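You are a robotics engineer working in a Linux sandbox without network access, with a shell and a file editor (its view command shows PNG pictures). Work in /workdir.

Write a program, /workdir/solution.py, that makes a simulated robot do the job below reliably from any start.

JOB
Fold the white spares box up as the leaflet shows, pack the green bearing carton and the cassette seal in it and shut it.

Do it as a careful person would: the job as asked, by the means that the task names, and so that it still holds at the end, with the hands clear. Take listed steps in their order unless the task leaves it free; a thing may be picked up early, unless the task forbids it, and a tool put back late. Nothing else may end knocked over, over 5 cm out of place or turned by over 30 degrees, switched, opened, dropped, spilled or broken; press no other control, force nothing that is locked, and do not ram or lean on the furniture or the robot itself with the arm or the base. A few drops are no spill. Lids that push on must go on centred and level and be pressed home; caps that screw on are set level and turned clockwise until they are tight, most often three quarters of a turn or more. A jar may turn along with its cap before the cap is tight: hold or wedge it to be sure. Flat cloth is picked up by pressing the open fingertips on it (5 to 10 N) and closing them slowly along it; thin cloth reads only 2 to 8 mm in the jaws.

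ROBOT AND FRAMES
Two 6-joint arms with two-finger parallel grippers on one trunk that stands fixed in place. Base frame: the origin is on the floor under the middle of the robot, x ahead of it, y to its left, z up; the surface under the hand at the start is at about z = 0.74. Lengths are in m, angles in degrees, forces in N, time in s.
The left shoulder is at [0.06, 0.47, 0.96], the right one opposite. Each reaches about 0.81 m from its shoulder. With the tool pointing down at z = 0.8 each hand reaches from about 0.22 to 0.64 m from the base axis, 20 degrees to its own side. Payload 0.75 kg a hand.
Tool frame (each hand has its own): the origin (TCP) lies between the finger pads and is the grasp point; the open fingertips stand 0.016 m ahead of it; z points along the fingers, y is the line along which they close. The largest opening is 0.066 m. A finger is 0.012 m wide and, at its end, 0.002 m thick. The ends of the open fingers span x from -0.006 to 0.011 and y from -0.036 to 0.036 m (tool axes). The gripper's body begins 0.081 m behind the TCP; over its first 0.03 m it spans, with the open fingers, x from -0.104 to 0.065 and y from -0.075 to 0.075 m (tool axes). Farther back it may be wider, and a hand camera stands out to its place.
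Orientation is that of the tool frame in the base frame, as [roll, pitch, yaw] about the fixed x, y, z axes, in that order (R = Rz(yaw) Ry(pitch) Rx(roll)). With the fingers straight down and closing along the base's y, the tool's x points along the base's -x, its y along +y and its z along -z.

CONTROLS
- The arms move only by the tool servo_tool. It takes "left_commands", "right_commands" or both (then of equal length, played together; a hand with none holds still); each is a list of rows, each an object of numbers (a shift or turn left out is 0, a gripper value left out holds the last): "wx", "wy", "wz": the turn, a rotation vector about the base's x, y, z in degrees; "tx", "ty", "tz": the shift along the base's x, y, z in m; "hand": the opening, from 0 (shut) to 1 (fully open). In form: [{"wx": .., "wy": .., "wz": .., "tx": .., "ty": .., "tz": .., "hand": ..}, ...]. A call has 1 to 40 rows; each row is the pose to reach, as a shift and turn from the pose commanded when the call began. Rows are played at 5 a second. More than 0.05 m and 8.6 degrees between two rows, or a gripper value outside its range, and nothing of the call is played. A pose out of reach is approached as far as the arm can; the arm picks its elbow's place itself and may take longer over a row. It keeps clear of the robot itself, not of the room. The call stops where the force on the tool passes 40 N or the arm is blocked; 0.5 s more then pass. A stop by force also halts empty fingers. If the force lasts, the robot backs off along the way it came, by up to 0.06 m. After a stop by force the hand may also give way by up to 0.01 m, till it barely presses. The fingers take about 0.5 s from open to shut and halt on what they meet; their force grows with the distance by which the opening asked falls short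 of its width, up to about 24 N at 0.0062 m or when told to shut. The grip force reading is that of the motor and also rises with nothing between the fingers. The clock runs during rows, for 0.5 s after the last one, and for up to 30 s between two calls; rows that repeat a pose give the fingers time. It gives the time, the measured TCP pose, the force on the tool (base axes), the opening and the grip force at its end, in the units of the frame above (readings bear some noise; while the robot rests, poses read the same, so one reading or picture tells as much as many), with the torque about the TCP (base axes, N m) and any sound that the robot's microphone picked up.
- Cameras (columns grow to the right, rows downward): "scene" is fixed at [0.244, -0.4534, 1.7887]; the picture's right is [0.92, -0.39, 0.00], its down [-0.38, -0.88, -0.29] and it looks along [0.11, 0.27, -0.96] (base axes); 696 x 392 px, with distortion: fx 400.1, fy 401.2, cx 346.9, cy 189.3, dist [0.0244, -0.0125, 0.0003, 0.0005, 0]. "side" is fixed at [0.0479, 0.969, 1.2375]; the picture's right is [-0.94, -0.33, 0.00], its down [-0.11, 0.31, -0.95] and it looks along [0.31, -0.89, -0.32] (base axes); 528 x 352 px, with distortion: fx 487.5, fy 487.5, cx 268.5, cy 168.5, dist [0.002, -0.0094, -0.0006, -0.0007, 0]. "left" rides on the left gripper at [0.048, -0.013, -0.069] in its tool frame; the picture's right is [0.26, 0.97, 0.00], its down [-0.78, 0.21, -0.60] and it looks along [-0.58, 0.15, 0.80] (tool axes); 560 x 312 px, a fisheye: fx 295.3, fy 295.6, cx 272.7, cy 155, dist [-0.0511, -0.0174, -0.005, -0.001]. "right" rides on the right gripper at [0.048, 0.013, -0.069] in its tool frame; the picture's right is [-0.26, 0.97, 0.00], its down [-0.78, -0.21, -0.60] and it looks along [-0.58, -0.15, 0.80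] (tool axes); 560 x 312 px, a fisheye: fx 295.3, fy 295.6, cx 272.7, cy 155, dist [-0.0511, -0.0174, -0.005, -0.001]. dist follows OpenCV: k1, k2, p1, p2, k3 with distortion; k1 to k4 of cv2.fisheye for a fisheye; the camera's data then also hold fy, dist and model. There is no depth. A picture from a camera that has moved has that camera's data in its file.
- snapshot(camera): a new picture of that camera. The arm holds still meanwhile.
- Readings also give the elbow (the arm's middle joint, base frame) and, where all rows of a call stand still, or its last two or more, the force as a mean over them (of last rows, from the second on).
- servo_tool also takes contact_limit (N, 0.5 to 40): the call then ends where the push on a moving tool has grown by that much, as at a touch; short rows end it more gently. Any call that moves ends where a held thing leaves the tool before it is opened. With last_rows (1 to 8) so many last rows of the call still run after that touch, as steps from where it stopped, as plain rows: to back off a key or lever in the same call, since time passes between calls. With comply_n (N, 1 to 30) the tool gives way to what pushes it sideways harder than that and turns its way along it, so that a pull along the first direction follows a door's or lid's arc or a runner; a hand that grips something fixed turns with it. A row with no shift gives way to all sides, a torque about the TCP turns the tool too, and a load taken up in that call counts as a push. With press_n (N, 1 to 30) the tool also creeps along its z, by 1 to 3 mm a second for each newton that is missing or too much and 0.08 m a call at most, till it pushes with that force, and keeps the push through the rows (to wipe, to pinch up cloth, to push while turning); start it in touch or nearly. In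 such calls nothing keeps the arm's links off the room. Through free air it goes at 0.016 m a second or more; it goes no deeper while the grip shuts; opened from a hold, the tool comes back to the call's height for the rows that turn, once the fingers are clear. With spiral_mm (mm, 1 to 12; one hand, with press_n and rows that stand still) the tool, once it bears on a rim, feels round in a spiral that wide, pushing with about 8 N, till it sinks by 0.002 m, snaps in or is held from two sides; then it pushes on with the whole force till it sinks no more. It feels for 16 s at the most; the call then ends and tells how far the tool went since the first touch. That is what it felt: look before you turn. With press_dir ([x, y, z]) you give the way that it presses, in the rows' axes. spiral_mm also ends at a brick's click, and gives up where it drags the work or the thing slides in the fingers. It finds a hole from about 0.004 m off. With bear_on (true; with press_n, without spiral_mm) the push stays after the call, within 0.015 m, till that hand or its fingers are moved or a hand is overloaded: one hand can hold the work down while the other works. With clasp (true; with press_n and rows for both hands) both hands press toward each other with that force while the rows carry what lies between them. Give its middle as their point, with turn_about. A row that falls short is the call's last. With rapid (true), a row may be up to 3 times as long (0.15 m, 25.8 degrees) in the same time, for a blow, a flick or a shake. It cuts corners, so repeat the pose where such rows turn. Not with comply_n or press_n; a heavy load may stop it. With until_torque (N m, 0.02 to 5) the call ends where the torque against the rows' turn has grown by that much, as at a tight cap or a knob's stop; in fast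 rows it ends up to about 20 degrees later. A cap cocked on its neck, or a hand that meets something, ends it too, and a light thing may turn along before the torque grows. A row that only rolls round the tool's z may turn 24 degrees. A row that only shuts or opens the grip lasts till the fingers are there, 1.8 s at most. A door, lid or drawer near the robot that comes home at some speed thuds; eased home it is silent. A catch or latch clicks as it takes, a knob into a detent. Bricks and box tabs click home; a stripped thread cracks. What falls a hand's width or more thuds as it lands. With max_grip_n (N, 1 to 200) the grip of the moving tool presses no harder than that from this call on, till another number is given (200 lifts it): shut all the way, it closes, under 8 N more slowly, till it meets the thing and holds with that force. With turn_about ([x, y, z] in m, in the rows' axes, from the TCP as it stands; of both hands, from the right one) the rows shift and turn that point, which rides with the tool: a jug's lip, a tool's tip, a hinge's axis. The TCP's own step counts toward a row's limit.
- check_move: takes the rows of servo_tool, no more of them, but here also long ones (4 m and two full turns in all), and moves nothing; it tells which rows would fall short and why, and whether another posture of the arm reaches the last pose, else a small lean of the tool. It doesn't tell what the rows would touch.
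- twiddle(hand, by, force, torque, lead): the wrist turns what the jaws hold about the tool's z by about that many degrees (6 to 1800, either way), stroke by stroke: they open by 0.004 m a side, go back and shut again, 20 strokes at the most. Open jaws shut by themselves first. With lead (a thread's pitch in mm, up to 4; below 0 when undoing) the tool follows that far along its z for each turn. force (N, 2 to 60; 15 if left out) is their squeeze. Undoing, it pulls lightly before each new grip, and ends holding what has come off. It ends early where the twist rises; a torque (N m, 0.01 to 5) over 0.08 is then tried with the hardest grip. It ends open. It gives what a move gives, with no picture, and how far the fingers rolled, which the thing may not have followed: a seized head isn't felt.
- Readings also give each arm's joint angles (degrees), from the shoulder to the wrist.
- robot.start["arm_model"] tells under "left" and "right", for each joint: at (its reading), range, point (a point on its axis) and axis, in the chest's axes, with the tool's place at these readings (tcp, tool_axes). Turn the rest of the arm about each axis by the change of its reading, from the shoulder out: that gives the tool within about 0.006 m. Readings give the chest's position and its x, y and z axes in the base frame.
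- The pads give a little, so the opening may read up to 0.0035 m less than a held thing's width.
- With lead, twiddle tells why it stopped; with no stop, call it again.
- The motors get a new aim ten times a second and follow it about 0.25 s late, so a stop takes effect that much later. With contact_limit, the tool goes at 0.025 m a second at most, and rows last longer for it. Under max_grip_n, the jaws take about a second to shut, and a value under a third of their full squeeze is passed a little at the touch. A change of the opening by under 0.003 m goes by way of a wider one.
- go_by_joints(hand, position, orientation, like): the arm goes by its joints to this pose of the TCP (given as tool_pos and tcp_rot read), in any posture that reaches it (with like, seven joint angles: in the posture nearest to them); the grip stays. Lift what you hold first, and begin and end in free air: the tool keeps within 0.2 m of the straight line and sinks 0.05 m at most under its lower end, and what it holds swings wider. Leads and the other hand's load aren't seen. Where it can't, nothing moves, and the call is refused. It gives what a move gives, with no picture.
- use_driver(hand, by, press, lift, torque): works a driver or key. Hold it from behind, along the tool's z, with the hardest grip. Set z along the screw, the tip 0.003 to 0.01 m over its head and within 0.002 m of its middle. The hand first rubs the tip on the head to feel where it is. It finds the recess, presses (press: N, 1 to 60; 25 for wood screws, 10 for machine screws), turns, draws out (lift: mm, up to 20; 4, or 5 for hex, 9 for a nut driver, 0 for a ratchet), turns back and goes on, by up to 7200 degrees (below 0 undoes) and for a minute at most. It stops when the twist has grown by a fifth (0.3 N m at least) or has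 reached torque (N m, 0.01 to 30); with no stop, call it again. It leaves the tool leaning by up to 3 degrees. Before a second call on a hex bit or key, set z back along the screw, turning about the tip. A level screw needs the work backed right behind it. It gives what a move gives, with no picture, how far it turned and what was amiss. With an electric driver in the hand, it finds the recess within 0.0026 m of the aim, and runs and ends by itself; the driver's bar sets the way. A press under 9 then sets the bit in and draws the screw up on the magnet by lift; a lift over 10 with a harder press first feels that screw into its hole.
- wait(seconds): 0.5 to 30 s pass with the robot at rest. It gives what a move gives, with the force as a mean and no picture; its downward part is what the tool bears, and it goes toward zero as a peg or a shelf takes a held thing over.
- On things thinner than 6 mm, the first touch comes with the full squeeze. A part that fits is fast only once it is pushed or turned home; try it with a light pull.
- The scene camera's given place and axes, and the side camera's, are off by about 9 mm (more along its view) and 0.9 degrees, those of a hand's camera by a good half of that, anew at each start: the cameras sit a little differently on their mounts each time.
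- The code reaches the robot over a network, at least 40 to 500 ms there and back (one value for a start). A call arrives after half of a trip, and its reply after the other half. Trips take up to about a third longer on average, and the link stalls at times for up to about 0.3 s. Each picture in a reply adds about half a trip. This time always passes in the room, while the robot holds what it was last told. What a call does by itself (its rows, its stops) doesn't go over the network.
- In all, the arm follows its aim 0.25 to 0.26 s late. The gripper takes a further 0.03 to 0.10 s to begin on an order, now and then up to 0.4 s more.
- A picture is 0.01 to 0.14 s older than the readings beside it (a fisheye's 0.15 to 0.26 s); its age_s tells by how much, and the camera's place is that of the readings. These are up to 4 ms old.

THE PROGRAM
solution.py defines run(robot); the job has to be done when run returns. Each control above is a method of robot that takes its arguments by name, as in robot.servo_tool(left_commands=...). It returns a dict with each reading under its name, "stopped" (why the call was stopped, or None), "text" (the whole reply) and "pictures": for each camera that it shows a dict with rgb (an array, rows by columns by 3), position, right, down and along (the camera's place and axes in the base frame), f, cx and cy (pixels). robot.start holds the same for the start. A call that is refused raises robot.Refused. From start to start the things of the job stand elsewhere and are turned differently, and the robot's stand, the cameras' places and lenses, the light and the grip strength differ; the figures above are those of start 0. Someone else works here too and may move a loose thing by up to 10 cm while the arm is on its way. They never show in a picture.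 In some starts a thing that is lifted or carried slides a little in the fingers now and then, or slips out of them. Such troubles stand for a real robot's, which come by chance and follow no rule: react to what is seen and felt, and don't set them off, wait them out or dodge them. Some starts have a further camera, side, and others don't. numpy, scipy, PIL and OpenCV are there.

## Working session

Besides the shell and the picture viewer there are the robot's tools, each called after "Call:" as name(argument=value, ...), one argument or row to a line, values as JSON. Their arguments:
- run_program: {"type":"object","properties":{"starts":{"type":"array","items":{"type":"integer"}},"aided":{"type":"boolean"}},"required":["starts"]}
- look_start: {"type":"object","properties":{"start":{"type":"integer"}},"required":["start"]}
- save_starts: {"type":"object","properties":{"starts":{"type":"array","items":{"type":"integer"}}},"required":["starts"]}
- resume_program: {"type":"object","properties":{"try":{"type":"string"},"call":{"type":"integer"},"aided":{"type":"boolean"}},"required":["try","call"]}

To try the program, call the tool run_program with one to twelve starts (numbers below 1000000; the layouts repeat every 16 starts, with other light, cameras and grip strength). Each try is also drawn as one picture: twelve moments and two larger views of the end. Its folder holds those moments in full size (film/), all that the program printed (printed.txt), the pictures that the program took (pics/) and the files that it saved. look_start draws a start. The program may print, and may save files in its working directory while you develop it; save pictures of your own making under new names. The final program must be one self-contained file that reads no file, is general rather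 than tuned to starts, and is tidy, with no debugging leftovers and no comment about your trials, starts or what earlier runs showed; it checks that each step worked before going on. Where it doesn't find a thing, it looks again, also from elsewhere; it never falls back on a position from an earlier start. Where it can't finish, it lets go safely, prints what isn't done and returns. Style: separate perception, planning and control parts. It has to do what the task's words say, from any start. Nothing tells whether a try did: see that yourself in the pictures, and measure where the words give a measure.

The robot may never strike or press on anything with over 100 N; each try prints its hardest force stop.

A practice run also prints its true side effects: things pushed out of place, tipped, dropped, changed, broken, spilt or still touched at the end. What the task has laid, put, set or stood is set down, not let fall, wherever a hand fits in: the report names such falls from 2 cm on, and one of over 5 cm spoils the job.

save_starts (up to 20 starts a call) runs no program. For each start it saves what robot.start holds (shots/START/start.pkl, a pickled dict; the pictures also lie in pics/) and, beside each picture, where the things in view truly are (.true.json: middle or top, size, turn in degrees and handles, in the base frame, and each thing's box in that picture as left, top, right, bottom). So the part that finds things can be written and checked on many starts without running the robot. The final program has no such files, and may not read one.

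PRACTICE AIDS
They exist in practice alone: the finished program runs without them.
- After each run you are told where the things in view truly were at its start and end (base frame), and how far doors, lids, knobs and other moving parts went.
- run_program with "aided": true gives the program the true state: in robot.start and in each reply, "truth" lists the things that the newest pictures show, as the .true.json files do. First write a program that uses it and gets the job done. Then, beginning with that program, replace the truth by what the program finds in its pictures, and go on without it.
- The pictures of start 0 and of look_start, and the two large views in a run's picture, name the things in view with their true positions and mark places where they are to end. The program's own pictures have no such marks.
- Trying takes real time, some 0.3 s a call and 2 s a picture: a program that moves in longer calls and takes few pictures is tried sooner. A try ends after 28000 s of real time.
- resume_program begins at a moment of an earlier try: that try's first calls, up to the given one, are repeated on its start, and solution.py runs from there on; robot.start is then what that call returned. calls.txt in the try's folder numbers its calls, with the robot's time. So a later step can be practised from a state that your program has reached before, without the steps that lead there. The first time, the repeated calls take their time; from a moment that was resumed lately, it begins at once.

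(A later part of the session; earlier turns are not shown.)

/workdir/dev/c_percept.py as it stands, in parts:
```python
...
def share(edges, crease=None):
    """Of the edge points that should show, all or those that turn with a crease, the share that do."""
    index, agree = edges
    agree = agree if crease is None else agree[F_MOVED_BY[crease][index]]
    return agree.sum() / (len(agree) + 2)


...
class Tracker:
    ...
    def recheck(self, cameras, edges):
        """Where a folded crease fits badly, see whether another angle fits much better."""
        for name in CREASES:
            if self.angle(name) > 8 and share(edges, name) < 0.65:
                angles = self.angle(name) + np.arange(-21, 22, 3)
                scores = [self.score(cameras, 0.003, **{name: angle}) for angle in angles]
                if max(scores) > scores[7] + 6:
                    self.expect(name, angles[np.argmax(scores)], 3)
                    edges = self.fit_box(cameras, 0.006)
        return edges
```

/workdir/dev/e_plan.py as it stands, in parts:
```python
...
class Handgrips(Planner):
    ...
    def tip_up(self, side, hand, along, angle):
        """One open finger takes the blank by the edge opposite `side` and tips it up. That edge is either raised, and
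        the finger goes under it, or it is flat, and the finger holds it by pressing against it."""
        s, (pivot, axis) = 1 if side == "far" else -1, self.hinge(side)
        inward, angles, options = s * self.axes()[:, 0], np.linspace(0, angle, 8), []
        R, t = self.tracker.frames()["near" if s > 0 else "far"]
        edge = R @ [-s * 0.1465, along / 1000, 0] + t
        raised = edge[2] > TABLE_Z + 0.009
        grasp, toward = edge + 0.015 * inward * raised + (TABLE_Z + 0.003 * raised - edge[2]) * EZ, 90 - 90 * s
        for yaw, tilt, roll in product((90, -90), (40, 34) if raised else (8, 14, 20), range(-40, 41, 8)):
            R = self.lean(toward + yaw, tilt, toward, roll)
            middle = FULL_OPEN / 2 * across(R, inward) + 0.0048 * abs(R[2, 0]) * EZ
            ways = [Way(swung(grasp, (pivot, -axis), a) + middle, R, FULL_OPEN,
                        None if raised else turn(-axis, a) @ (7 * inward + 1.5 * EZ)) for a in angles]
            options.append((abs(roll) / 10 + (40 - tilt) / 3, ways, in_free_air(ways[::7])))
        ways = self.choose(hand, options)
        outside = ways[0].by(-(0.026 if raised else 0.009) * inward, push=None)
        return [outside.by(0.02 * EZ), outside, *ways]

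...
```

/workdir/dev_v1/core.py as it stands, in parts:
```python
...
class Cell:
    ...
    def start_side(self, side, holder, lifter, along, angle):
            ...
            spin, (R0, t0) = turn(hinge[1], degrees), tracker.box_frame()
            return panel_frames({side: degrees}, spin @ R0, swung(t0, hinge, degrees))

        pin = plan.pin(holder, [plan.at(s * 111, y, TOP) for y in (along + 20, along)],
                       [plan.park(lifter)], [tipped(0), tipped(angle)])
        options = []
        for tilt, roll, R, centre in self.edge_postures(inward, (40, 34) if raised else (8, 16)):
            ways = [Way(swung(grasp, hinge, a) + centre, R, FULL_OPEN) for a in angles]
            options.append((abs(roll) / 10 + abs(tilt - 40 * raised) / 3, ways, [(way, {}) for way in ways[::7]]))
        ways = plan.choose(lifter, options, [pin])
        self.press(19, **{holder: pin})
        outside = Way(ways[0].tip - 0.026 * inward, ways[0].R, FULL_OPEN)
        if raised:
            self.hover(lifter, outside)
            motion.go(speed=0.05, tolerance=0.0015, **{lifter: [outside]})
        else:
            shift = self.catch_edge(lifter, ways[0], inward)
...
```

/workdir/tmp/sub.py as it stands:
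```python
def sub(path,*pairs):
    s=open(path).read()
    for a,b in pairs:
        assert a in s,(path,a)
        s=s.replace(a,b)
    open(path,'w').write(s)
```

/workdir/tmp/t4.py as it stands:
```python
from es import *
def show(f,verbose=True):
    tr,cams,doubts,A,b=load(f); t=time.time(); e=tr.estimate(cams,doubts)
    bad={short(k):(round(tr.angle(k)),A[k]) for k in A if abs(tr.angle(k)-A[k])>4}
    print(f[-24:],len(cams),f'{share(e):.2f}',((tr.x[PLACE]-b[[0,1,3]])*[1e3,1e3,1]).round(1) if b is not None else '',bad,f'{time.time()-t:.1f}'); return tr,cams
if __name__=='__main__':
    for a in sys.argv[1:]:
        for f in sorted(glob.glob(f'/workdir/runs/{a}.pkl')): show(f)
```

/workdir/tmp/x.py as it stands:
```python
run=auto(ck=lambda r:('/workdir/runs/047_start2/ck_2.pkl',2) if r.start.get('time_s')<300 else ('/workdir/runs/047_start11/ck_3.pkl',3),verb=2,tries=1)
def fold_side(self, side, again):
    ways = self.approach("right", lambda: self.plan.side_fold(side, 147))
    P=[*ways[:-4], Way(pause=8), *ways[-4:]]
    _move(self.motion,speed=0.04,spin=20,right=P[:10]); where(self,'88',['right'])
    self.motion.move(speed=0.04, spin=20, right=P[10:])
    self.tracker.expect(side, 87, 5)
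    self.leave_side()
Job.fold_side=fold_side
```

```bash
cd /workdir; python - <<'E'
import sys; sys.path.insert(0,'tmp')
from sub import sub
sub('dev/e_plan.py',("(40, 34) if raised else (8, 14, 20), range","(40, 34) if raised else (8, 14), range"),("(40 - tilt) / 3","abs(tilt - 40 * raised) / 3"))
sub('dev/c_percept.py',("share(edges, name) < 0.65:\n                angles","share(edges, name) < 0.55:\n                angles"),("scores[7] + 6","scores[7] + 10"))
E
python dev/build.py; cd tmp; python t4.py '047_start11/es_2[27]*' '047_start2/es_149*'; cd ..; echo "run=auto(verb=1)" > tmp/x.py; python dev/build.py tmp/x.py; OMP_NUM_THREADS=1 python dev/fake.py 13 | cut -c1-150
```

```text
s/047_start11/es_222.pkl 1 0.82 [-4.5  2.6  0.9] {} 0.5
s/047_start11/es_224.pkl 2 0.85 [-4.   3.   0.7] {} 0.2
s/047_start11/es_228.pkl 2 0.84 [-3.2  3.1  0.7] {} 0.3
s/047_start11/es_270.pkl 2 0.86 [-3.   3.   0.6] {} 0.2
s/047_start11/es_277.pkl 1 0.97 [-3.7  2.5  0.9] {} 0.5
s/047_start11/es_279.pkl 2 0.95 [-4.   2.5  0.9] {} 0.7
ns/047_start2/es_149.pkl 2 0.89 [7.3 5.8 1. ] {} 0.1
layout 13 edge 0.336
        pin left room -4 tilt 30 to -73 br 68 tip [ 70. 187.   5.] other:-4(b20) joints:0(b0) (0.1s)
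        packing left room 1 tilt 23 to -57 br -57 tip [127. 167.   8.] joints:1(b0) far:1(b8) (0.1s)
        front_stop left room 2 tilt 24 to -90 br 0 tip [  0. 133.  30.] flap:2(b4) joints:15(b0) (0.0s)
   rows 5243 sim s 1048.6 cpu 26
```

Call:
run_program(
  starts=[11,2,4,13,0,8,6,15],
  aided=true,
)

```text
start 11: the program ran to its end; ended at 867 s after 318 calls; force stops 3, the hardest at 40 N; side effects: none; picture: runs/052_start11/film.png
truly, at the start (base frame, m): white spares box middle [0.476, -0.253, 0.741], turned 171.0 degrees; green bearing carton middle [0.411, 0.088, 0.754], turned -12.0 degrees; white spares box inside top [0.475, -0.254, 0.743], turned 171.0 degrees; cassette seal middle [0.436, 0.18, 0.752], turned 165.0 degrees; white spares box back wall middle [0.455, -0.378, 0.741], turned to -0.0 degrees (shut 90.0, open 0.0); white spares box right side middle [0.356, -0.233, 0.741], turned to 0.0 degrees (shut 90.0, open 0.0); white spares box right back ear middle [0.335, -0.357, 0.741], turned to 0.0 degrees (shut 90.0, open 0.0); white spares box left side middle [0.596, -0.273, 0.741], turned to 0.0 degrees (shut 90.0, open 0.0); white spares box left back ear middle [0.575, -0.397, 0.741], turned to 0.0 degrees (shut 90.0, open 0.0); white spares box lid middle [0.435, -0.498, 0.741], turned to 0.0 degrees (shut 90.0, open 0.0); white spares box front wall middle [0.496, -0.128, 0.741], turned to -0.0 degrees (shut 90.0, open 0.0); blue order tray middle [0.423, 0.134, 0.746], turned -15.0 degrees; white spares box right lid wing middle [0.324, -0.483, 0.741], turned to 0.0 degrees (shut 90.0, open 0.0); white spares box right front ear middle [0.377, -0.107, 0.741], turned to -0.0 degrees (shut 90.0,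 open 0.0); white spares box wall top middle [0.501, -0.1, 0.741], turned to -0.0 degrees (shut 90.0, open 0.0); white spares box left lid wing middle [0.545, -0.519, 0.741], turned to 0.0 degrees (shut 90.0, open 0.0)
truly, at the end (base frame, m): white spares box middle [0.441, -0.23, 0.742], turned -172.0 degrees; green bearing carton middle [0.411, 0.088, 0.754], turned -12.0 degrees; white spares box inside top [0.441, -0.232, 0.743], turned -172.0 degrees; cassette seal middle [0.436, 0.18, 0.752], turned 165.0 degrees; teal t-shirt middle [0.423, 0.452, 0.794], its own corners (two of the hem, then the upper outer ends) [[0.483, 0.459, 0.746], [0.472, 0.485, 0.745], [0.504, 0.453, 0.758], [0.461, 0.548, 0.783]], the middle of its top edge [0.403, 0.502, 0.848], 10% lying open; white spares box right lid wing middle [0.364, -0.494, 0.742], turned to 1.1 degrees (shut 90.0, open 0.0); white spares box right back ear middle [0.366, -0.366, 0.767], turned to 13.3 degrees (shut 90.0, open 0.0); white spares box lid middle [0.474, -0.476, 0.741], turned to 0.1 degrees (shut 90.0, open 0.0); white spares box lid flap middle [0.489, -0.592, 0.742], turned to 0.3 degrees (shut 90.0, open 0.0); grey laundry tote middle [0.53, 0.44, 0.782], turned 180.0 degrees; white spares box back wall middle [0.458, -0.356, 0.742], turned to -0.2 degrees (shut 90.0, open 0.0); white spares box right side middle [0.343, -0.243, 0.767], turned to 84.7 degrees (shut 90.0, open 0.0); white spares box left back ear middle [0.528, -0.319, 0.772], turned to 87.4 degrees (shut 90.0, open 0.0); white spares box left lid wing middle [0.585, -0.465, 0.742], turned to 1.1 degrees (shut 90.0, open 0.0); red t-shirt middle [0.64, 0.431, 0.796], its own corners (two of the hem, then the upper outer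 ends) [[0.701, 0.368, 0.745], [0.694, 0.415, 0.746], [0.643, 0.55, 0.745], [0.736, 0.431, 0.745]], the middle of its top edge [0.634, 0.498, 0.817], 12% lying open
truly, parts that move: white spares box back wall turns from 90 (shut) to 0 (open) degrees: -0 at the start, -1.9 to 12.9 on the way, -0.2 at the end; white spares box right side turns from 90 (shut) to 0 (open) degrees: 0 at the start, -0.1 to 142.2 on the way, 84.7 at the end; white spares box right back ear turns from 90 (shut) to 0 (open) degrees: 0 at the start, -13.2 to 15.7 on the way, 13.3 at the end; white spares box left side turns from 90 (shut) to 0 (open) degrees: 0 at the start, 0 to 142.5 on the way, 78.4 at the end; white spares box left back ear turns from 90 (shut) to 0 (open) degrees: 0 at the start, -13.8 to 152.7 on the way, 87.4 at the end; white spares box lid turns from 90 (shut) to 0 (open) degrees: 0 at the start, -0.1 to 0.7 on the way, 0.1 at the end; white spares box front wall turns from 90 (shut) to 0 (open) degrees: -0 at the start, -0.3 to 4.6 on the way, 0 at the end; white spares box right lid wing turns from 90 (shut) to 0 (open) degrees: 0 at the start, 0 to 1.4 on the way, 1.1 at the end
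setback: stopped in row 19 (left hand): the force on the tool passed its limit at 40 N (the readings are from 
setback: stopped in row 18 (left hand): the force on the tool passed its limit at 40 N (the readings are from 
setback: stopped in row 19 (left hand): the force on the tool passed its limit at 40 N (the readings are from 
Stopped: five tries were not enough to fold in the near back ear. Not done: fold in the near back ear; fold in
END call 318 t 867.3 {'front': 0, 'rim': 0, 'inner': 0, 'back': 0, 'lid': 0, 'flap': 0, 'far': 83, 'ffe': 0, 'fbe': 86, 'fw': 0, 'n

start 2: the program ran to its end; ended at 909 s after 334 calls; force stops 4, the hardest at 41 N; side effects: none; picture: runs/052_start2/film.png
truly, at the start (base frame, m): white spares box middle [0.404, -0.057, 0.741], turned -151.0 degrees; green bearing carton middle [0.59, 0.235, 0.754], turned 68.0 degrees; white spares box inside top [0.404, -0.058, 0.743], turned -151.0 degrees; cassette seal middle [0.503, 0.275, 0.752], turned -115.0 degrees; white spares box right side middle [0.297, -0.116, 0.741], turned to 0.0 degrees (shut 90.0, open 0.0); white spares box right front ear middle [0.236, -0.004, 0.741], turned to -0.0 degrees (shut 90.0, open 0.0); white spares box front wall middle [0.342, 0.054, 0.741], turned to -0.0 degrees (shut 90.0, open 0.0); white spares box inner wall middle [0.315, 0.103, 0.741], turned to 0.0 degrees (shut 90.0, open 0.0); white spares box wall top middle [0.328, 0.079, 0.741], turned to -0.0 degrees (shut 90.0, open 0.0); blue order tray middle [0.547, 0.255, 0.746], turned 65.0 degrees; white spares box left front ear middle [0.448, 0.114, 0.741], turned to -0.0 degrees (shut 90.0, open 0.0); white spares box right back ear middle [0.359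, -0.226, 0.741], turned to 0.0 degrees (shut 90.0, open 0.0); teal t-shirt middle [0.422, 0.553, 0.794], its own corners (two of the hem, then the upper outer ends) [[0.482, 0.559, 0.746], [0.471, 0.585, 0.745], [0.503, 0.553, 0.758], [0.461, 0.648, 0.783]], the middle of its top edge [0.403, 0.602, 0.848], 10% lying open; white spares box back wall middle [0.465, -0.168, 0.741], turned to -0.0 degrees (shut 90.0, open 0.0); white spares box left side middle [0.51, 0.002, 0.741], turned to 0.0 degrees (shut 90.0, open 0.0); grey laundry tote middle [0.53, 0.54, 0.782], turned -180.0 degrees
truly, at the end (base frame, m): white spares box middle [0.433, -0.215, 0.742], turned -173.0 degrees; green bearing carton middle [0.59, 0.235, 0.754], turned 68.0 degrees; white spares box inside top [0.434, -0.217, 0.744], turned -173.0 degrees; cassette seal middle [0.503, 0.275, 0.752], turned -115.0 degrees; teal t-shirt middle [0.422, 0.553, 0.794], its own corners (two of the hem, then the upper outer ends) [[0.482, 0.559, 0.746], [0.471, 0.585, 0.745], [0.503, 0.553, 0.758], [0.461, 0.648, 0.783]], the middle of its top edge [0.403, 0.602, 0.848], 10% lying open; white spares box right lid wing middle [0.352, -0.478, 0.742], turned to 1.1 degrees (shut 90.0, open 0.0); white spares box right back ear middle [0.359, -0.35, 0.768], turned to 17.0 degrees (shut 90.0, open 0.0); white spares box lid flap middle [0.477, -0.578, 0.742], turned to 0.3 degrees (shut 90.0, open 0.0); white spares box lid middle [0.463, -0.462, 0.741], turned to 1.1 degrees (shut 90.0, open 0.0); grey laundry tote middle [0.53, 0.54, 0.782], turned -180.0 degrees; white spares box back wall middle [0.449, -0.341, 0.742], turned to -1.4 degrees (shut 90.0, open 0.0); white spares box right side middle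 [0.336, -0.227, 0.767], turned to 86.1 degrees (shut 90.0, open 0.0); white spares box left lid wing middle [0.574, -0.452, 0.742], turned to 1.1 degrees (shut 90.0, open 0.0); white spares box left back ear middle [0.516, -0.306, 0.77], turned to 86.2 degrees (shut 90.0, open 0.0); red t-shirt middle [0.64, 0.531, 0.796], its own corners (two of the hem, then the upper outer ends) [[0.701, 0.468, 0.745], [0.694, 0.516, 0.746], [0.643, 0.65, 0.745], [0.735, 0.531, 0.745]], the middle of its top edge [0.634, 0.599, 0.817], 12% lying open
truly, parts that move: white spares box right side turns from 90 (shut) to 0 (open) degrees: 0 at the start, 0 to 144.2 on the way, 86.1 at the end; white spares box right front ear turns from 90 (shut) to 0 (open) degrees: -0 at the start, -18.4 to 0.8 on the way, -6.9 at the end; white spares box front wall turns from 90 (shut) to 0 (open) degrees: -0 at the start, -0.1 to 4 on the way, 0.3 at the end; white spares box inner wall turns from 90 (shut) to 0 (open) degrees: 0 at the start, 0 to 0.5 on the way, 0.1 at the end; white spares box wall top turns from 90 (shut) to 0 (open) degrees: -0 at the start, -0.5 to -0 on the way, 0 at the end; white spares box left front ear turns from 90 (shut) to 0 (open) degrees: -0 at the start, -14.2 to 0.9 on the way, -0.8 at the end; white spares box right back ear turns from 90 (shut) to 0 (open) degrees: 0 at the start, -18.7 to 19.6 on the way, 17 at the end; white spares box back wall turns from 90 (shut) to 0 (open) degrees: -0 at the start, -2.1 to 13.9 on the way, -1.4 at the end
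setback: stopped in row 9 (right hand): the force on the tool passed its limit at 40 N (the readings are from 
setback: stopped in row 18 (left hand): the force on the tool passed its limit at 40 N (the readings are from 
setback: stopped in row 19 (left hand): the force on the tool passed its limit at 40 N (the readings are from 
setback: stopped in row 15 (right hand): the force on the tool passed its limit at 41 N (the readings are from
Stopped: five tries were not enough to fold in the near back ear. Not done: fold in the near back ear; fold in
END call 334 t 908.9 {'front': 0, 'rim': 0, 'inner': 0, 'back': 0, 'lid': 0, 'flap': 0, 'far': 87, 'ffe': 0, 'fbe': 87, 'fw': 0, 'n

start 4: the program ran to its end; ended at 920 s after 327 calls; force stops 4, the hardest at 40 N; side effects: none; picture: runs/052_start4/film.png
truly, at the start (base frame, m): white spares box middle [0.414, -0.09, 0.741], turned 140.0 degrees; green bearing carton middle [0.505, 0.299, 0.754], turned 95.0 degrees; white spares box inside top [0.413, -0.092, 0.743], turned 140.0 degrees; cassette seal middle [0.409, 0.296, 0.752], turned -88.0 degrees; white spares box right side middle [0.321, -0.012, 0.741], turned to 0.0 degrees (shut 90.0, open 0.0); white spares box right back ear middle [0.24, -0.109, 0.741], turned to 0.0 degrees (shut 90.0, open 0.0); white spares box back wall middle [0.333, -0.188, 0.741], turned to -0.0 degrees (shut 90.0, open 0.0); white spares box right front ear middle [0.403, 0.085, 0.741], turned to 0.0 degrees (shut 90.0, open 0.0); white spares box right lid wing middle [0.167, -0.212, 0.741], turned to 0.0 degrees (shut 90.0, open 0.0); white spares box front wall middle [0.495, 0.007, 0.741], turned to -0.0 degrees (shut 90.0, open 0.0); white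 spares box lid middle [0.255, -0.281, 0.741], turned to -0.0 degrees (shut 90.0, open 0.0); white spares box wall top middle [0.514, 0.029, 0.741], turned to -0.0 degrees (shut 90.0, open 0.0); white spares box left side middle [0.508, -0.168, 0.741], turned to -0.0 degrees (shut 90.0, open 0.0); white spares box left back ear middle [0.427, -0.265, 0.741], turned to 0.0 degrees (shut 90.0, open 0.0); white spares box inner wall middle [0.532, 0.05, 0.741], turned to -0.0 degrees (shut 90.0, open 0.0); white spares box left lid wing middle [0.339, -0.355, 0.741], turned to 0.0 degrees (shut 90.0, open 0.0)
truly, at the end (base frame, m): white spares box middle [0.443, -0.208, 0.742], turned -174.0 degrees; green bearing carton middle [0.505, 0.299, 0.754], turned 95.0 degrees; white spares box inside top [0.443, -0.209, 0.744], turned -174.0 degrees; cassette seal middle [0.409, 0.296, 0.752], turned -88.0 degrees; teal t-shirt middle [0.422, 0.553, 0.794], its own corners (two of the hem, then the upper outer ends) [[0.482, 0.559, 0.746], [0.471, 0.585, 0.745], [0.503, 0.553, 0.758], [0.461, 0.648, 0.783]], the middle of its top edge [0.403, 0.602, 0.848], 10% lying open; white spares box right lid wing middle [0.357, -0.469, 0.742], turned to 1.1 degrees (shut 90.0, open 0.0); white spares box right back ear middle [0.367, -0.341, 0.768], turned to 18.2 degrees (shut 90.0, open 0.0); white spares box lid flap middle [0.48, -0.571, 0.742], turned to 0.3 degrees (shut 90.0, open 0.0); white spares box lid middle [0.468, -0.455, 0.742], turned to 1.4 degrees (shut 90.0, open 0.0); grey laundry tote middle [0.53, 0.54, 0.782], turned -180.0 degrees; white spares box back wall middle [0.456, -0.334, 0.742], turned to -1.7 degrees (shut 90.0, open 0.0); white spares box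 right side middle [0.345, -0.217, 0.767], turned to 85.6 degrees (shut 90.0, open 0.0); white spares box left lid wing middle [0.58, -0.447, 0.742], turned to 1.1 degrees (shut 90.0, open 0.0); blue order tray middle [0.457, 0.298, 0.746], turned 92.0 degrees; white spares box left back ear middle [0.523, -0.3, 0.77], turned to 86.8 degrees (shut 90.0, open 0.0); red t-shirt middle [0.64, 0.531, 0.796], its own corners (two of the hem, then the upper outer ends) [[0.701, 0.468, 0.745], [0.694, 0.516, 0.746], [0.643, 0.65, 0.745], [0.735, 0.531, 0.745]], the middle of its top edge [0.634, 0.599, 0.817], 12% lying open
truly, parts that move: white spares box right side turns from 90 (shut) to 0 (open) degrees: 0 at the start, 0 to 143.5 on the way, 85.6 at the end; white spares box right back ear turns from 90 (shut) to 0 (open) degrees: 0 at the start, -16.6 to 28.6 on the way, 18.2 at the end; white spares box back wall turns from 90 (shut) to 0 (open) degrees: -0 at the start, -2.4 to 12.8 on the way, -1.7 at the end; white spares box right front ear turns from 90 (shut) to 0 (open) degrees: 0 at the start, -16.2 to 1.4 on the way, -5.4 at the end; white spares box right lid wing turns from 90 (shut) to 0 (open) degrees: 0 at the start, 0 to 1.5 on the way, 1.1 at the end; white spares box front wall turns from 90 (shut) to 0 (open) degrees: -0 at the start, -0 to 4.5 on the way, 0.4 at the end; white spares box lid turns from 90 (shut) to 0 (open) degrees: -0 at the start, -0.1 to 1.9 on the way, 1.4 at the end; white spares box wall top turns from 90 (shut) to 0 (open) degrees: -0 at the start, -0.4 to -0 on the way, -0.1 at the end
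setback: stopped in row 17 (left hand): the force on the tool passed its limit at 40 N (the readings are from 
setback: stopped in row 18 (right hand): the force on the tool passed its limit at 40 N (the readings are from
setback: stopped in row 16 (right hand): the force on the tool passed its limit at 40 N (the readings are from
setback: stopped in row 15 (right hand): the force on the tool passed its limit at 40 N (the readings are from
Stopped: five tries were not enough to fold in the near back ear. Not done: fold in the near back ear; fold in
END call 327 t 919.9 {'front': 0, 'rim': 0, 'inner': 0, 'back': 0, 'lid': 0, 'flap': 0, 'far': 88, 'ffe': 0, 'fbe': 85, 'fw': 0, 'n

start 13: the program ran to its end; ended at 816 s after 304 calls; force stops 0; side effects: none; picture: runs/052_start13/film.png
truly, at the start (base frame, m): white spares box middle [0.493, -0.195, 0.741], turned -162.0 degrees; green bearing carton middle [0.456, 0.095, 0.754], turned -37.0 degrees; white spares box inside top [0.494, -0.197, 0.743], turned -162.0 degrees; cassette seal middle [0.518, 0.168, 0.752], turned 140.0 degrees; white spares box right side middle [0.377, -0.233, 0.741], turned to 0.0 degrees (shut 90.0, open 0.0); white spares box right back ear middle [0.416, -0.353, 0.741], turned to 0.0 degrees (shut 90.0, open 0.0); white spares box right front ear middle [0.338, -0.111, 0.741], turned to -0.0 degrees (shut 90.0, open 0.0); white spares box back wall middle [0.532, -0.316, 0.741], turned to -0.0 degrees (shut 90.0, open 0.0); white spares box inner wall middle [0.437, -0.021, 0.741], turned to 0.0 degrees (shut 90.0, open 0.0); white spares box front wall middle [0.454, -0.075, 0.741], turned to -0.0 degrees (shut 90.0, open 0.0); blue order tray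 middle [0.487, 0.131, 0.746], turned -40.0 degrees; white spares box wall top middle [0.445, -0.048, 0.741], turned to -0.0 degrees (shut 90.0, open 0.0); white spares box left side middle [0.609, -0.158, 0.741], turned to 0.0 degrees (shut 90.0, open 0.0); white spares box right lid wing middle [0.464, -0.469, 0.741], turned to 0.0 degrees (shut 90.0, open 0.0); white spares box left back ear middle [0.647, -0.278, 0.741], turned to 0.0 degrees (shut 90.0, open 0.0); white spares box lid middle [0.569, -0.432, 0.741], turned to 0.0 degrees (shut 90.0, open 0.0)
truly, at the end (base frame, m): white spares box middle [0.464, -0.222, 0.742], turned 161.0 degrees; green bearing carton middle [0.456, 0.095, 0.754], turned -37.0 degrees; white spares box inside top [0.463, -0.224, 0.743], turned 161.0 degrees; cassette seal middle [0.518, 0.168, 0.752], turned 140.0 degrees; white spares box lid flap middle [0.346, -0.568, 0.742], turned to 0.0 degrees (shut 90.0, open 0.0); white spares box right lid wing middle [0.277, -0.425, 0.742], turned to 0.1 degrees (shut 90.0, open 0.0); white spares box lid middle [0.384, -0.457, 0.741], turned to 0.0 degrees (shut 90.0, open 0.0); teal t-shirt middle [0.523, 0.452, 0.794], its own corners (two of the hem, then the upper outer ends) [[0.583, 0.459, 0.746], [0.572, 0.485, 0.745], [0.604, 0.453, 0.758], [0.561, 0.548, 0.783]], the middle of its top edge [0.503, 0.502, 0.848], 10% lying open; white spares box left lid wing middle [0.489, -0.497, 0.742], turned to 0.1 degrees (shut 90.0, open 0.0); white spares box right back ear middle [0.31, -0.303, 0.75], turned to 0.1 degrees (shut 90.0, open 0.0); white spares box back wall middle [0.423, -0.342, 0.742], turned to -0.0 degrees (shut 90.0, open 0.0); white spares box left back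 ear middle [0.538, -0.381, 0.742], turned to 1.0 degrees (shut 90.0, open 0.0)
truly, parts that move: white spares box right side turns from 90 (shut) to 0 (open) degrees: 0 at the start, 0 to 49.3 on the way, 20.5 at the end; white spares box right back ear turns from 90 (shut) to 0 (open) degrees: 0 at the start, 0 to 0.1 on the way, 0.1 at the end; white spares box right front ear turns from 90 (shut) to 0 (open) degrees: -0 at the start, -0 to 0.9 on the way, 0.5 at the end; white spares box back wall turns from 90 (shut) to 0 (open) degrees: -0 at the start, -2.3 to -0 on the way, -0 at the end; white spares box inner wall turns from 90 (shut) to 0 (open) degrees: 0 at the start, 0 to 0.3 on the way, 0 at the end; white spares box front wall turns from 90 (shut) to 0 (open) degrees: -0 at the start, -0.1 to 7.8 on the way, 0.1 at the end; white spares box wall top turns from 90 (shut) to 0 (open) degrees: -0 at the start, -0.2 to -0 on the way, -0 at the end; white spares box left side turns from 90 (shut) to 0 (open) degrees: 0 at the start, -1 to 5.7 on the way, 0 at the end
setback: the left hand finds no posture with enough room
setback: the left hand finds no posture with enough room
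setback: the left hand finds no posture with enough room
setback: the left hand finds no posture with enough room
setback: the left hand finds no posture with enough room
Stopped: five tries were not enough to crease the far side. Not done: crease the far side; raise the far side;
END call 304 t 816.3 {'front': 0, 'rim': 0, 'inner': 0, 'back': 0, 'lid': 0, 'flap': 0, 'far': 0, 'ffe': 0, 'fbe': 0, 'fw': 0, 'nea

start 0: the program ran to its end; ended at 1240 s after 397 calls; force stops 6, the hardest at 41 N; side effects: none; picture: runs/052_start0/film.png
truly, at the start (base frame, m): white spares box middle [0.514, -0.236, 0.741], turned 172.0 degrees; green bearing carton middle [0.369, 0.177, 0.754], turned -149.0 degrees; white spares box inside top [0.514, -0.237, 0.743], turned 172.0 degrees; cassette seal middle [0.414, 0.093, 0.752], turned 28.0 degrees; white spares box back wall middle [0.496, -0.361, 0.741], turned to -0.0 degrees (shut 90.0, open 0.0); white spares box right back ear middle [0.376, -0.344, 0.741], turned to 0.0 degrees (shut 90.0, open 0.0); white spares box left back ear middle [0.617, -0.378, 0.741], turned to 0.0 degrees (shut 90.0, open 0.0); white spares box lid middle [0.48, -0.482, 0.741], turned to 0.0 degrees (shut 90.0, open 0.0); white spares box right side middle [0.393, -0.219, 0.741], turned to 0.0 degrees (shut 90.0, open 0.0); blue order tray middle [0.392, 0.135, 0.746], turned -152.0 degrees; white spares box left side middle [0.634, -0.253, 0.741], turned to 0.0 degrees (shut 90.0, open 0.0); white spares box right lid wing middle [0.369, -0.47, 0.741], turned to 0.0 degrees (shut 90.0, open 0.0); white spares box left lid wing middle [0.59, -0.5, 0.741], turned to 0.0 degrees (shut 90.0, open 0.0); white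 spares box front wall middle [0.531, -0.11, 0.741], turned to -0.0 degrees (shut 90.0, open 0.0); box leaflet middle [0.778, -0.217, 0.873], turned -88.0 degrees; white spares box lid flap middle [0.464, -0.598, 0.741], turned to 0.0 degrees (shut 90.0, open 0.0)
truly, at the end (base frame, m): white spares box middle [0.435, -0.205, 0.742], turned -176.0 degrees; green bearing carton middle [0.369, 0.177, 0.754], turned -149.0 degrees; white spares box inside top [0.436, -0.207, 0.744], turned -176.0 degrees; cassette seal middle [0.414, 0.093, 0.752], turned 28.0 degrees; teal t-shirt middle [0.423, 0.452, 0.794], its own corners (two of the hem, then the upper outer ends) [[0.483, 0.459, 0.746], [0.472, 0.485, 0.745], [0.504, 0.453, 0.758], [0.461, 0.548, 0.783]], the middle of its top edge [0.403, 0.502, 0.848], 10% lying open; white spares box right lid wing middle [0.342, -0.464, 0.742], turned to 1.1 degrees (shut 90.0, open 0.0); white spares box lid flap middle [0.461, -0.57, 0.742], turned to 0.3 degrees (shut 90.0, open 0.0); white spares box right back ear middle [0.356, -0.336, 0.769], turned to 19.3 degrees (shut 90.0, open 0.0); white spares box lid middle [0.453, -0.453, 0.741], turned to 1.6 degrees (shut 90.0, open 0.0); grey laundry tote middle [0.53, 0.44, 0.782], turned 180.0 degrees; white spares box back wall middle [0.444, -0.332, 0.742], turned to -2.0 degrees (shut 90.0, open 0.0); white spares box left lid wing middle [0.565, -0.448, 0.742], turned to 1.1 degrees (shut 90.0, open 0.0); white spares box right side middle [0.338, -0.212, 0.767], turned to 86.7 degrees (shut 90.0, open 0.0); white spares box left back ear middle [0.513, -0.3, 0.771], turned to 85.9 degrees (shut 90.0, open 0.0); red t-shirt middle [0.64, 0.431, 0.796], its own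 corners (two of the hem, then the upper outer ends) [[0.701, 0.368, 0.745], [0.694, 0.415, 0.746], [0.643, 0.55, 0.745], [0.736, 0.431, 0.745]], the middle of its top edge [0.634, 0.498, 0.817], 12% lying open
truly, parts that move: white spares box back wall turns from 90 (shut) to 0 (open) degrees: -0 at the start, -4.4 to 14.6 on the way, -2 at the end; white spares box right back ear turns from 90 (shut) to 0 (open) degrees: 0 at the start, -24.4 to 40.3 on the way, 19.3 at the end; white spares box left back ear turns from 90 (shut) to 0 (open) degrees: 0 at the start, -12.7 to 150 on the way, 85.9 at the end; white spares box lid turns from 90 (shut) to 0 (open) degrees: 0 at the start, -0.3 to 3.5 on the way, 1.6 at the end; white spares box right side turns from 90 (shut) to 0 (open) degrees: 0 at the start, 0 to 144.9 on the way, 86.7 at the end; white spares box left side turns from 90 (shut) to 0 (open) degrees: 0 at the start, -0.2 to 141.9 on the way, 84.2 at the end; white spares box right lid wing turns from 90 (shut) to 0 (open) degrees: 0 at the start, 0 to 1.4 on the way, 1.1 at the end; white spares box left lid wing turns from 90 (shut) to 0 (open) degrees: 0 at the start, 0 to 1.4 on the way, 1.1 at the end
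setback: stopped in row 11 (right hand): the force on the tool passed its limit at 40 N (the readings are from
setback: stopped in row 21 (left hand): the force on the tool passed its limit at 40 N (the readings are from 
setback: stopped in row 18 (left hand): the force on the tool passed its limit at 40 N (the readings are from 
setback: stopped in row 17 (left hand): the force on the tool passed its limit at 40 N (the readings are from 
setback: stopped in row 15 (right hand): the force on the tool passed its limit at 41 N (the readings are from
setback: stopped in row 15 (right hand): the force on the tool passed its limit at 41 N (the readings are from
Stopped: five tries were not enough to fold in the near back ear. Not done: fold in the near back ear; fold in
END call 397 t 1240.0 {'front': 0, 'rim': 0, 'inner': 0, 'back': 0, 'lid': 0, 'flap': 0, 'far': 87, 'ffe': 0, 'fbe': 84, 'fw': 0, 'n

start 8: the program ran to its end; ended at 1100 s after 396 calls; force stops 3, the hardest at 40 N; side effects: none; picture: runs/052_start8/film.png
truly, at the start (base frame, m): white spares box middle [0.447, -0.102, 0.741], turned 179.0 degrees; green bearing carton middle [0.63, 0.25, 0.754], turned 57.0 degrees; white spares box inside top [0.447, -0.104, 0.743], turned 179.0 degrees; cassette seal middle [0.553, 0.307, 0.752], turned -126.0 degrees; white spares box right side middle [0.326, -0.101, 0.741], turned to 0.0 degrees (shut 90.0, open 0.0); white spares box right back ear middle [0.325, -0.227, 0.741], turned to 0.0 degrees (shut 90.0, open 0.0); white spares box back wall middle [0.446, -0.229, 0.741], turned to -0.0 degrees (shut 90.0, open 0.0); white spares box right front ear middle [0.327, 0.026, 0.741], turned to -0.0 degrees (shut 90.0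, open 0.0); white spares box front wall middle [0.448, 0.024, 0.741], turned to -0.0 degrees (shut 90.0, open 0.0); white spares box left side middle [0.569, -0.103, 0.741], turned to 0.0 degrees (shut 90.0, open 0.0); white spares box left back ear middle [0.568, -0.23, 0.741], turned to 0.0 degrees (shut 90.0, open 0.0); white spares box right lid wing middle [0.333, -0.353, 0.741], turned to 0.0 degrees (shut 90.0, open 0.0); white spares box lid middle [0.445, -0.351, 0.741], turned to 0.0 degrees (shut 90.0, open 0.0); white spares box wall top middle [0.449, 0.053, 0.741], turned to -0.0 degrees (shut 90.0, open 0.0); white spares box inner wall middle [0.449, 0.081, 0.741], turned to 0.0 degrees (shut 90.0, open 0.0); blue order tray middle [0.591, 0.278, 0.746], turned 54.0 degrees
truly, at the end (base frame, m): white spares box middle [0.44, -0.227, 0.742], turned -171.0 degrees; green bearing carton middle [0.63, 0.25, 0.754], turned 57.0 degrees; white spares box inside top [0.441, -0.228, 0.743], turned -171.0 degrees; cassette seal middle [0.553, 0.307, 0.752], turned -126.0 degrees; white spares box right lid wing middle [0.368, -0.493, 0.742], turned to 0.3 degrees (shut 90.0, open 0.0); teal t-shirt middle [0.473, 0.602, 0.794], its own corners (two of the hem, then the upper outer ends) [[0.533, 0.609, 0.746], [0.522, 0.635, 0.745], [0.554, 0.603, 0.758], [0.511, 0.698, 0.783]], the middle of its top edge [0.453, 0.652, 0.848], 10% lying open; white spares box right back ear middle [0.369, -0.365, 0.767], turned to 13.3 degrees (shut 90.0, open 0.0); white spares box lid middle [0.478, -0.472, 0.741], turned to 0.1 degrees (shut 90.0, open 0.0); white spares box lid flap middle [0.496, -0.588, 0.742], turned to 0.3 degrees (shut 90.0, open 0.0); white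 spares box back wall middle [0.46, -0.352, 0.742], turned to -0.2 degrees (shut 90.0, open 0.0); grey laundry tote middle [0.58, 0.59, 0.782], turned 180.0 degrees; white spares box right side middle [0.343, -0.242, 0.767], turned to 85.9 degrees (shut 90.0, open 0.0); white spares box left back ear middle [0.525, -0.314, 0.769], turned to 87.2 degrees (shut 90.0, open 0.0); white spares box left lid wing middle [0.589, -0.458, 0.742], turned to 1.1 degrees (shut 90.0, open 0.0)
truly, parts that move: white spares box right side turns from 90 (shut) to 0 (open) degrees: 0 at the start, 0 to 144 on the way, 85.9 at the end; white spares box right back ear turns from 90 (shut) to 0 (open) degrees: 0 at the start, -18 to 16.1 on the way, 13.3 at the end; white spares box back wall turns from 90 (shut) to 0 (open) degrees: -0 at the start, -1.9 to 12.2 on the way, -0.2 at the end; white spares box right front ear turns from 90 (shut) to 0 (open) degrees: -0 at the start, -17.6 to 1.3 on the way, -6.7 at the end; white spares box front wall turns from 90 (shut) to 0 (open) degrees: -0 at the start, -0 to 7.8 on the way, 0.1 at the end; white spares box left side turns from 90 (shut) to 0 (open) degrees: 0 at the start, -0.2 to 144.1 on the way, 85.5 at the end; white spares box left back ear turns from 90 (shut) to 0 (open) degrees: 0 at the start, -18.3 to 152.1 on the way, 87.2 at the end; white spares box right lid wing turns from 90 (shut) to 0 (open) degrees: 0 at the start, 0 to 0.3 on the way, 0.3 at the end
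setback: stopped in row 17 (left hand): the force on the tool passed its limit at 40 N (the readings are from 
setback: stopped in row 13 (left hand): the force on the tool passed its limit at 40 N (the readings are from 
setback: stopped in row 13 (left hand): the force on the tool passed its limit at 40 N (the readings are from 
Stopped: five tries were not enough to fold in the near back ear. Not done: fold in the near back ear; fold in
END call 396 t 1100.4 {'front': 0, 'rim': 0, 'inner': 0, 'back': 0, 'lid': 1, 'flap': 0, 'far': 88, 'ffe': 0, 'fbe': 86, 'fw': 0, 'n

start 6: the program ran to its end; ended at 799 s after 297 calls; force stops 5, the hardest at 45 N; side effects: none; picture: runs/052_start6/film.png
truly, at the start (base frame, m): white spares box middle [0.446, -0.064, 0.741], turned 169.0 degrees; green bearing carton middle [0.445, 0.346, 0.754], turned 87.0 degrees; white spares box inside top [0.446, -0.066, 0.743], turned 169.0 degrees; cassette seal middle [0.35, 0.356, 0.752], turned -96.0 degrees; white spares box right side middle [0.326, -0.042, 0.741], turned to 0.0 degrees (shut 90.0, open 0.0); white spares box right back ear middle [0.303, -0.166, 0.741], turned to 0.0 degrees (shut 90.0, open 0.0); white spares box right front ear middle [0.35, 0.083, 0.741], turned to -0.0 degrees (shut 90.0, open 0.0); white spares box back wall middle [0.423, -0.189, 0.741], turned to -0.0 degrees (shut 90.0, open 0.0); blue order tray middle [0.397, 0.351, 0.746], turned 84.0 degrees; white spares box front wall middle [0.469, 0.06, 0.741], turned to -0.0 degrees (shut 90.0, open 0.0); white spares box wall top middle [0.474, 0.088, 0.741], turned to -0.0 degrees (shut 90.0, open 0.0); white spares box inner wall middle [0.479, 0.115,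 0.741], turned to 0.0 degrees (shut 90.0, open 0.0); white spares box left side middle [0.566, -0.087, 0.741], turned to 0.0 degrees (shut 90.0, open 0.0); white spares box right lid wing middle [0.29, -0.291, 0.741], turned to 0.0 degrees (shut 90.0, open 0.0); white spares box left back ear middle [0.542, -0.211, 0.741], turned to 0.0 degrees (shut 90.0, open 0.0); white spares box lid middle [0.4, -0.309, 0.741], turned to 0.0 degrees (shut 90.0, open 0.0)
truly, at the end (base frame, m): white spares box middle [0.429, -0.206, 0.742], turned -177.0 degrees; green bearing carton middle [0.445, 0.346, 0.754], turned 87.0 degrees; white spares box inside top [0.429, -0.207, 0.743], turned -177.0 degrees; cassette seal middle [0.35, 0.356, 0.752], turned -96.0 degrees; teal t-shirt middle [0.423, 0.652, 0.794], its own corners (two of the hem, then the upper outer ends) [[0.483, 0.659, 0.746], [0.472, 0.685, 0.745], [0.504, 0.653, 0.758], [0.461, 0.748, 0.783]], the middle of its top edge [0.403, 0.702, 0.848], 10% lying open; white spares box right lid wing middle [0.33, -0.463, 0.742], turned to 1.1 degrees (shut 90.0, open 0.0); white spares box lid flap middle [0.447, -0.57, 0.742], turned to 0.3 degrees (shut 90.0, open 0.0); white spares box lid middle [0.441, -0.453, 0.741], turned to 0.9 degrees (shut 90.0, open 0.0); white spares box right back ear middle [0.347, -0.334, 0.768], turned to 21.0 degrees (shut 90.0, open 0.0); blue order tray middle [0.397, 0.351, 0.746], turned 84.0 degrees; grey laundry tote middle [0.53, 0.64, 0.782], turned 180.0 degrees; white spares box back wall middle [0.435, -0.332, 0.742], turned to -1.1 degrees (shut 90.0, open 0.0); white spares box left lid wing middle [0.553, -0.451, 0.742], turned to 1.1 degrees (shut 90.0, open 0.0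); white spares box left back ear middle [0.508, -0.301, 0.772], turned to 88.1 degrees (shut 90.0, open 0.0); white spares box right side middle [0.33, -0.211, 0.767], turned to 85.6 degrees (shut 90.0, open 0.0); orange cloth middle [0.608, -0.597, 0.756], its own corners [[0.595, -0.614, 0.741], [0.534, -0.531, 0.746], [0.631, -0.508, 0.741], [0.65, -0.673, 0.741]], 27% lying open
truly, parts that move: white spares box right side turns from 90 (shut) to 0 (open) degrees: 0 at the start, 0 to 143.5 on the way, 85.6 at the end; white spares box right back ear turns from 90 (shut) to 0 (open) degrees: 0 at the start, -16.6 to 34.6 on the way, 21 at the end; white spares box right front ear turns from 90 (shut) to 0 (open) degrees: -0 at the start, -16.2 to 1 on the way, -5.1 at the end; white spares box back wall turns from 90 (shut) to 0 (open) degrees: -0 at the start, -2.3 to 12.9 on the way, -1.1 at the end; white spares box front wall turns from 90 (shut) to 0 (open) degrees: -0 at the start, -0 to 4.2 on the way, 0.2 at the end; white spares box wall top turns from 90 (shut) to 0 (open) degrees: -0 at the start, -0.4 to 0.1 on the way, 0 at the end; white spares box inner wall turns from 90 (shut) to 0 (open) degrees: 0 at the start, 0 to 0.4 on the way, -0 at the end; white spares box left side turns from 90 (shut) to 0 (open) degrees: 0 at the start, 0 to 143 on the way, 78.2 at the end
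setback: stopped in row 18 (left hand): the force on the tool passed its limit at 40 N (the readings are from 
setback: stopped in row 17 (left hand): the force on the tool passed its limit at 40 N (the readings are from 
setback: stopped in row 18 (right hand): the force on the tool passed its limit at 45 N (the readings are from
setback: stopped in row 17 (right hand): the force on the tool passed its limit at 40 N (the readings are from
setback: stopped in row 16 (right hand): the force on the tool passed its limit at 41 N (the readings are from
Stopped: five tries were not enough to fold in the near back ear. Not done: fold in the near back ear; fold in
END call 297 t 798.9 {'front': 0, 'rim': 0, 'inner': 0, 'back': 0, 'lid': 0, 'flap': 0, 'far': 80, 'ffe': 0, 'fbe': 86, 'fw': 0, 'n

start 15: the program ran to its end; ended at 498 s after 183 calls; force stops 1, the hardest at 40 N; side effects: spares box on the floor; picture: runs/052_start15/film.png
truly, at the start (base frame, m): white spares box middle [0.452, -0.087, 0.741], turned 178.0 degrees; green bearing carton middle [0.61, 0.301, 0.754], turned 177.0 degrees; white spares box inside top [0.451, -0.089, 0.743], turned 178.0 degrees; cassette seal middle [0.601, 0.205, 0.752], turned -6.0 degrees; white spares box right side middle [0.33, -0.082, 0.741], turned to 0.0 degrees (shut 90.0, open 0.0); white spares box right back ear middle [0.325, -0.209, 0.741], turned to 0.0 degrees (shut 90.0, open 0.0); white spares box back wall middle [0.447, -0.214, 0.741], turned to -0.0 degrees (shut 90.0, open 0.0); white spares box right front ear middle [0.335, 0.045, 0.741], turned to -0.0 degrees (shut 90.0, open 0.0); teal t-shirt middle [0.472, 0.603, 0.794], its own corners (two of the hem, then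 the upper outer ends) [[0.532, 0.609, 0.746], [0.521, 0.635, 0.745], [0.553, 0.603, 0.758], [0.511, 0.698, 0.783]], the middle of its top edge [0.453, 0.652, 0.848], 10% lying open; white spares box front wall middle [0.456, 0.04, 0.741], turned to -0.0 degrees (shut 90.0, open 0.0); white spares box right lid wing middle [0.33, -0.334, 0.741], turned to 0.0 degrees (shut 90.0, open 0.0); white spares box wall top middle [0.457, 0.068, 0.741], turned to -0.0 degrees (shut 90.0, open 0.0); white spares box left side middle [0.573, -0.092, 0.741], turned to 0.0 degrees (shut 90.0, open 0.0); white spares box inner wall middle [0.458, 0.096, 0.741], turned to 0.0 degrees (shut 90.0, open 0.0); white spares box lid middle [0.442, -0.335, 0.741], turned to 0.0 degrees (shut 90.0, open 0.0); white spares box left back ear middle [0.568, -0.218, 0.741], turned to 0.0 degrees (shut 90.0, open 0.0)
truly, at the end (base frame, m): white spares box middle [0.342, -0.567, 0.002], turned 3.0 degrees; green bearing carton middle [0.61, 0.301, 0.754], turned 177.0 degrees; white spares box inside top [0.342, -0.566, 0.003], turned 3.0 degrees; cassette seal middle [0.601, 0.205, 0.752], turned -6.0 degrees; teal t-shirt middle [0.472, 0.603, 0.794], its own corners (two of the hem, then the upper outer ends) [[0.532, 0.609, 0.746], [0.521, 0.635, 0.745], [0.553, 0.603, 0.758], [0.511, 0.698, 0.783]], the middle of its top edge [0.453, 0.652, 0.848], 10% lying open; grey laundry tote middle [0.58, 0.59, 0.782], turned -180.0 degrees
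truly, parts that move: white spares box right side turns from 90 (shut) to 0 (open) degrees: 0 at the start, 0 to 50.7 on the way, 25.2 at the end; white spares box right back ear turns from 90 (shut) to 0 (open) degrees: 0 at the start, 0 to 0.4 on the way, 0.3 at the end; white spares box back wall turns from 90 (shut) to 0 (open) degrees: -0 at the start, -1.7 to -0 on the way, -1.7 at the end; white spares box right front ear turns from 90 (shut) to 0 (open) degrees: -0 at the start, -0.9 to 0.9 on the way, -0.3 at the end; white spares box front wall turns from 90 (shut) to 0 (open) degrees: -0 at the start, -6 to 6.6 on the way, -6 at the end; white spares box right lid wing turns from 90 (shut) to 0 (open) degrees: 0 at the start, 0 to 0.3 on the way, 0.2 at the end; white spares box wall top turns from 90 (shut) to 0 (open) degrees: -0 at the start, -1.2 to -0 on the way, -1.2 at the end; white spares box left side turns from 90 (shut) to 0 (open) degrees: 0 at the start, -0.2 to 4.2 on the way, 1 at the end
setback: stopped in row 32 (left hand): the force on the tool passed its limit at 40 N (the readings are from 
Stopped: the box is not to be seen. Not done: crease the near side; crease the far side; raise the far side; r
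END call 183 t 498.1 {'front': 0, 'rim': 0, 'inner': 0, 'back': 0, 'lid': 0, 'flap': 0, 'far': 0, 'ffe': 0, 'fbe': 0, 'fw': 0, 'nea
```

```bash
cd /workdir; for d in runs/052*; do echo "#### $d"; grep "^==\|^setback\|^Stopped\|choose\|Error" $d/log.txt | sed -e 's/^== \([0-9]*\) .*call \([0-9]*\) t=\([0-9]*\).*/[\1:\2 \3s]/' | cut -c1-80 | tr '\n' ' '; echo; done
```

```text
#### runs/052_start0
[0:18 53s] [1:126 404s] [2:167 536s] [3:180 585s] setback: stopped in row 11 (right hand): the force on the tool passed its limit  [4:214 720s] [5:245 821s] setback: stopped in row 21 (left hand): the force on the tool passed its limit a setback: stopped in row 18 (left hand): the force on the tool passed its limit a setback: stopped in row 17 (left hand): the force on the tool passed its limit a setback: stopped in row 15 (right hand): the force on the tool passed its limit  setback: stopped in row 15 (right hand): the force on the tool passed its limit  Stopped: five tries were not enough to fold in the near back ear. Not done: fold 
#### runs/052_start11
[0:18 44s] [1:84 232s] [2:123 343s] [3:135 386s] [4:147 429s] [5:178 514s] setback: stopped in row 19 (left hand): the force on the tool passed its limit a setback: stopped in row 18 (left hand): the force on the tool passed its limit a setback: stopped in row 19 (left hand): the force on the tool passed its limit a Stopped: five tries were not enough to fold in the near back ear. Not done: fold 
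#### runs/052_start13
[0:18 46s] [1:205 560s]         choose tip_up left failed -51 setback: the left hand finds no posture with enough room         choose tip_up left failed -51 setback: the left hand finds no posture with enough room         choose tip_up left failed -54 setback: the left hand finds no posture with enough room         choose tip_up left failed -54 setback: the left hand finds no posture with enough room         choose tip_up left failed -53 setback: the left hand finds no posture with enough room Stopped: five tries were not enough to crease the far side. Not done: crease the 
#### runs/052_start15
[0:18 50s] setback: stopped in row 32 (left hand): the force on the tool passed its limit a Stopped: the box is not to be seen. Not done: crease the near side; crease the f 
#### runs/052_start2
[0:18 54s] [1:79 202s] [2:104 282s] [3:118 328s] setback: stopped in row 9 (right hand): the force on the tool passed its limit a [4:144 416s] [5:176 496s] setback: stopped in row 18 (left hand): the force on the tool passed its limit a setback: stopped in row 19 (left hand): the force on the tool passed its limit a setback: stopped in row 15 (right hand): the force on the tool passed its limit  Stopped: five tries were not enough to fold in the near back ear. Not done: fold 
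#### runs/052_start4
[0:18 52s] [1:86 252s] [2:128 374s] [3:140 419s] [4:153 472s] [5:183 554s] setback: stopped in row 17 (left hand): the force on the tool passed its limit a setback: stopped in row 18 (right hand): the force on the tool passed its limit  setback: stopped in row 16 (right hand): the force on the tool passed its limit  setback: stopped in row 15 (right hand): the force on the tool passed its limit  Stopped: five tries were not enough to fold in the near back ear. Not done: fold 
#### runs/052_start6
[0:18 51s] [1:58 171s] [2:97 283s] [3:109 326s] [4:121 369s] [5:153 456s] setback: stopped in row 18 (left hand): the force on the tool passed its limit a setback: stopped in row 17 (left hand): the force on the tool passed its limit a setback: stopped in row 18 (right hand): the force on the tool passed its limit  setback: stopped in row 17 (right hand): the force on the tool passed its limit  setback: stopped in row 16 (right hand): the force on the tool passed its limit  Stopped: five tries were not enough to fold in the near back ear. Not done: fold 
#### runs/052_start8
[0:18 47s] [1:156 453s] [2:198 570s] [3:210 614s] [4:222 657s] [5:255 747s] setback: stopped in row 17 (left hand): the force on the tool passed its limit a setback: stopped in row 13 (left hand): the force on the tool passed its limit a setback: stopped in row 13 (left hand): the force on the tool passed its limit a Stopped: five tries were not enough to fold in the near back ear. Not done: fold 
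```

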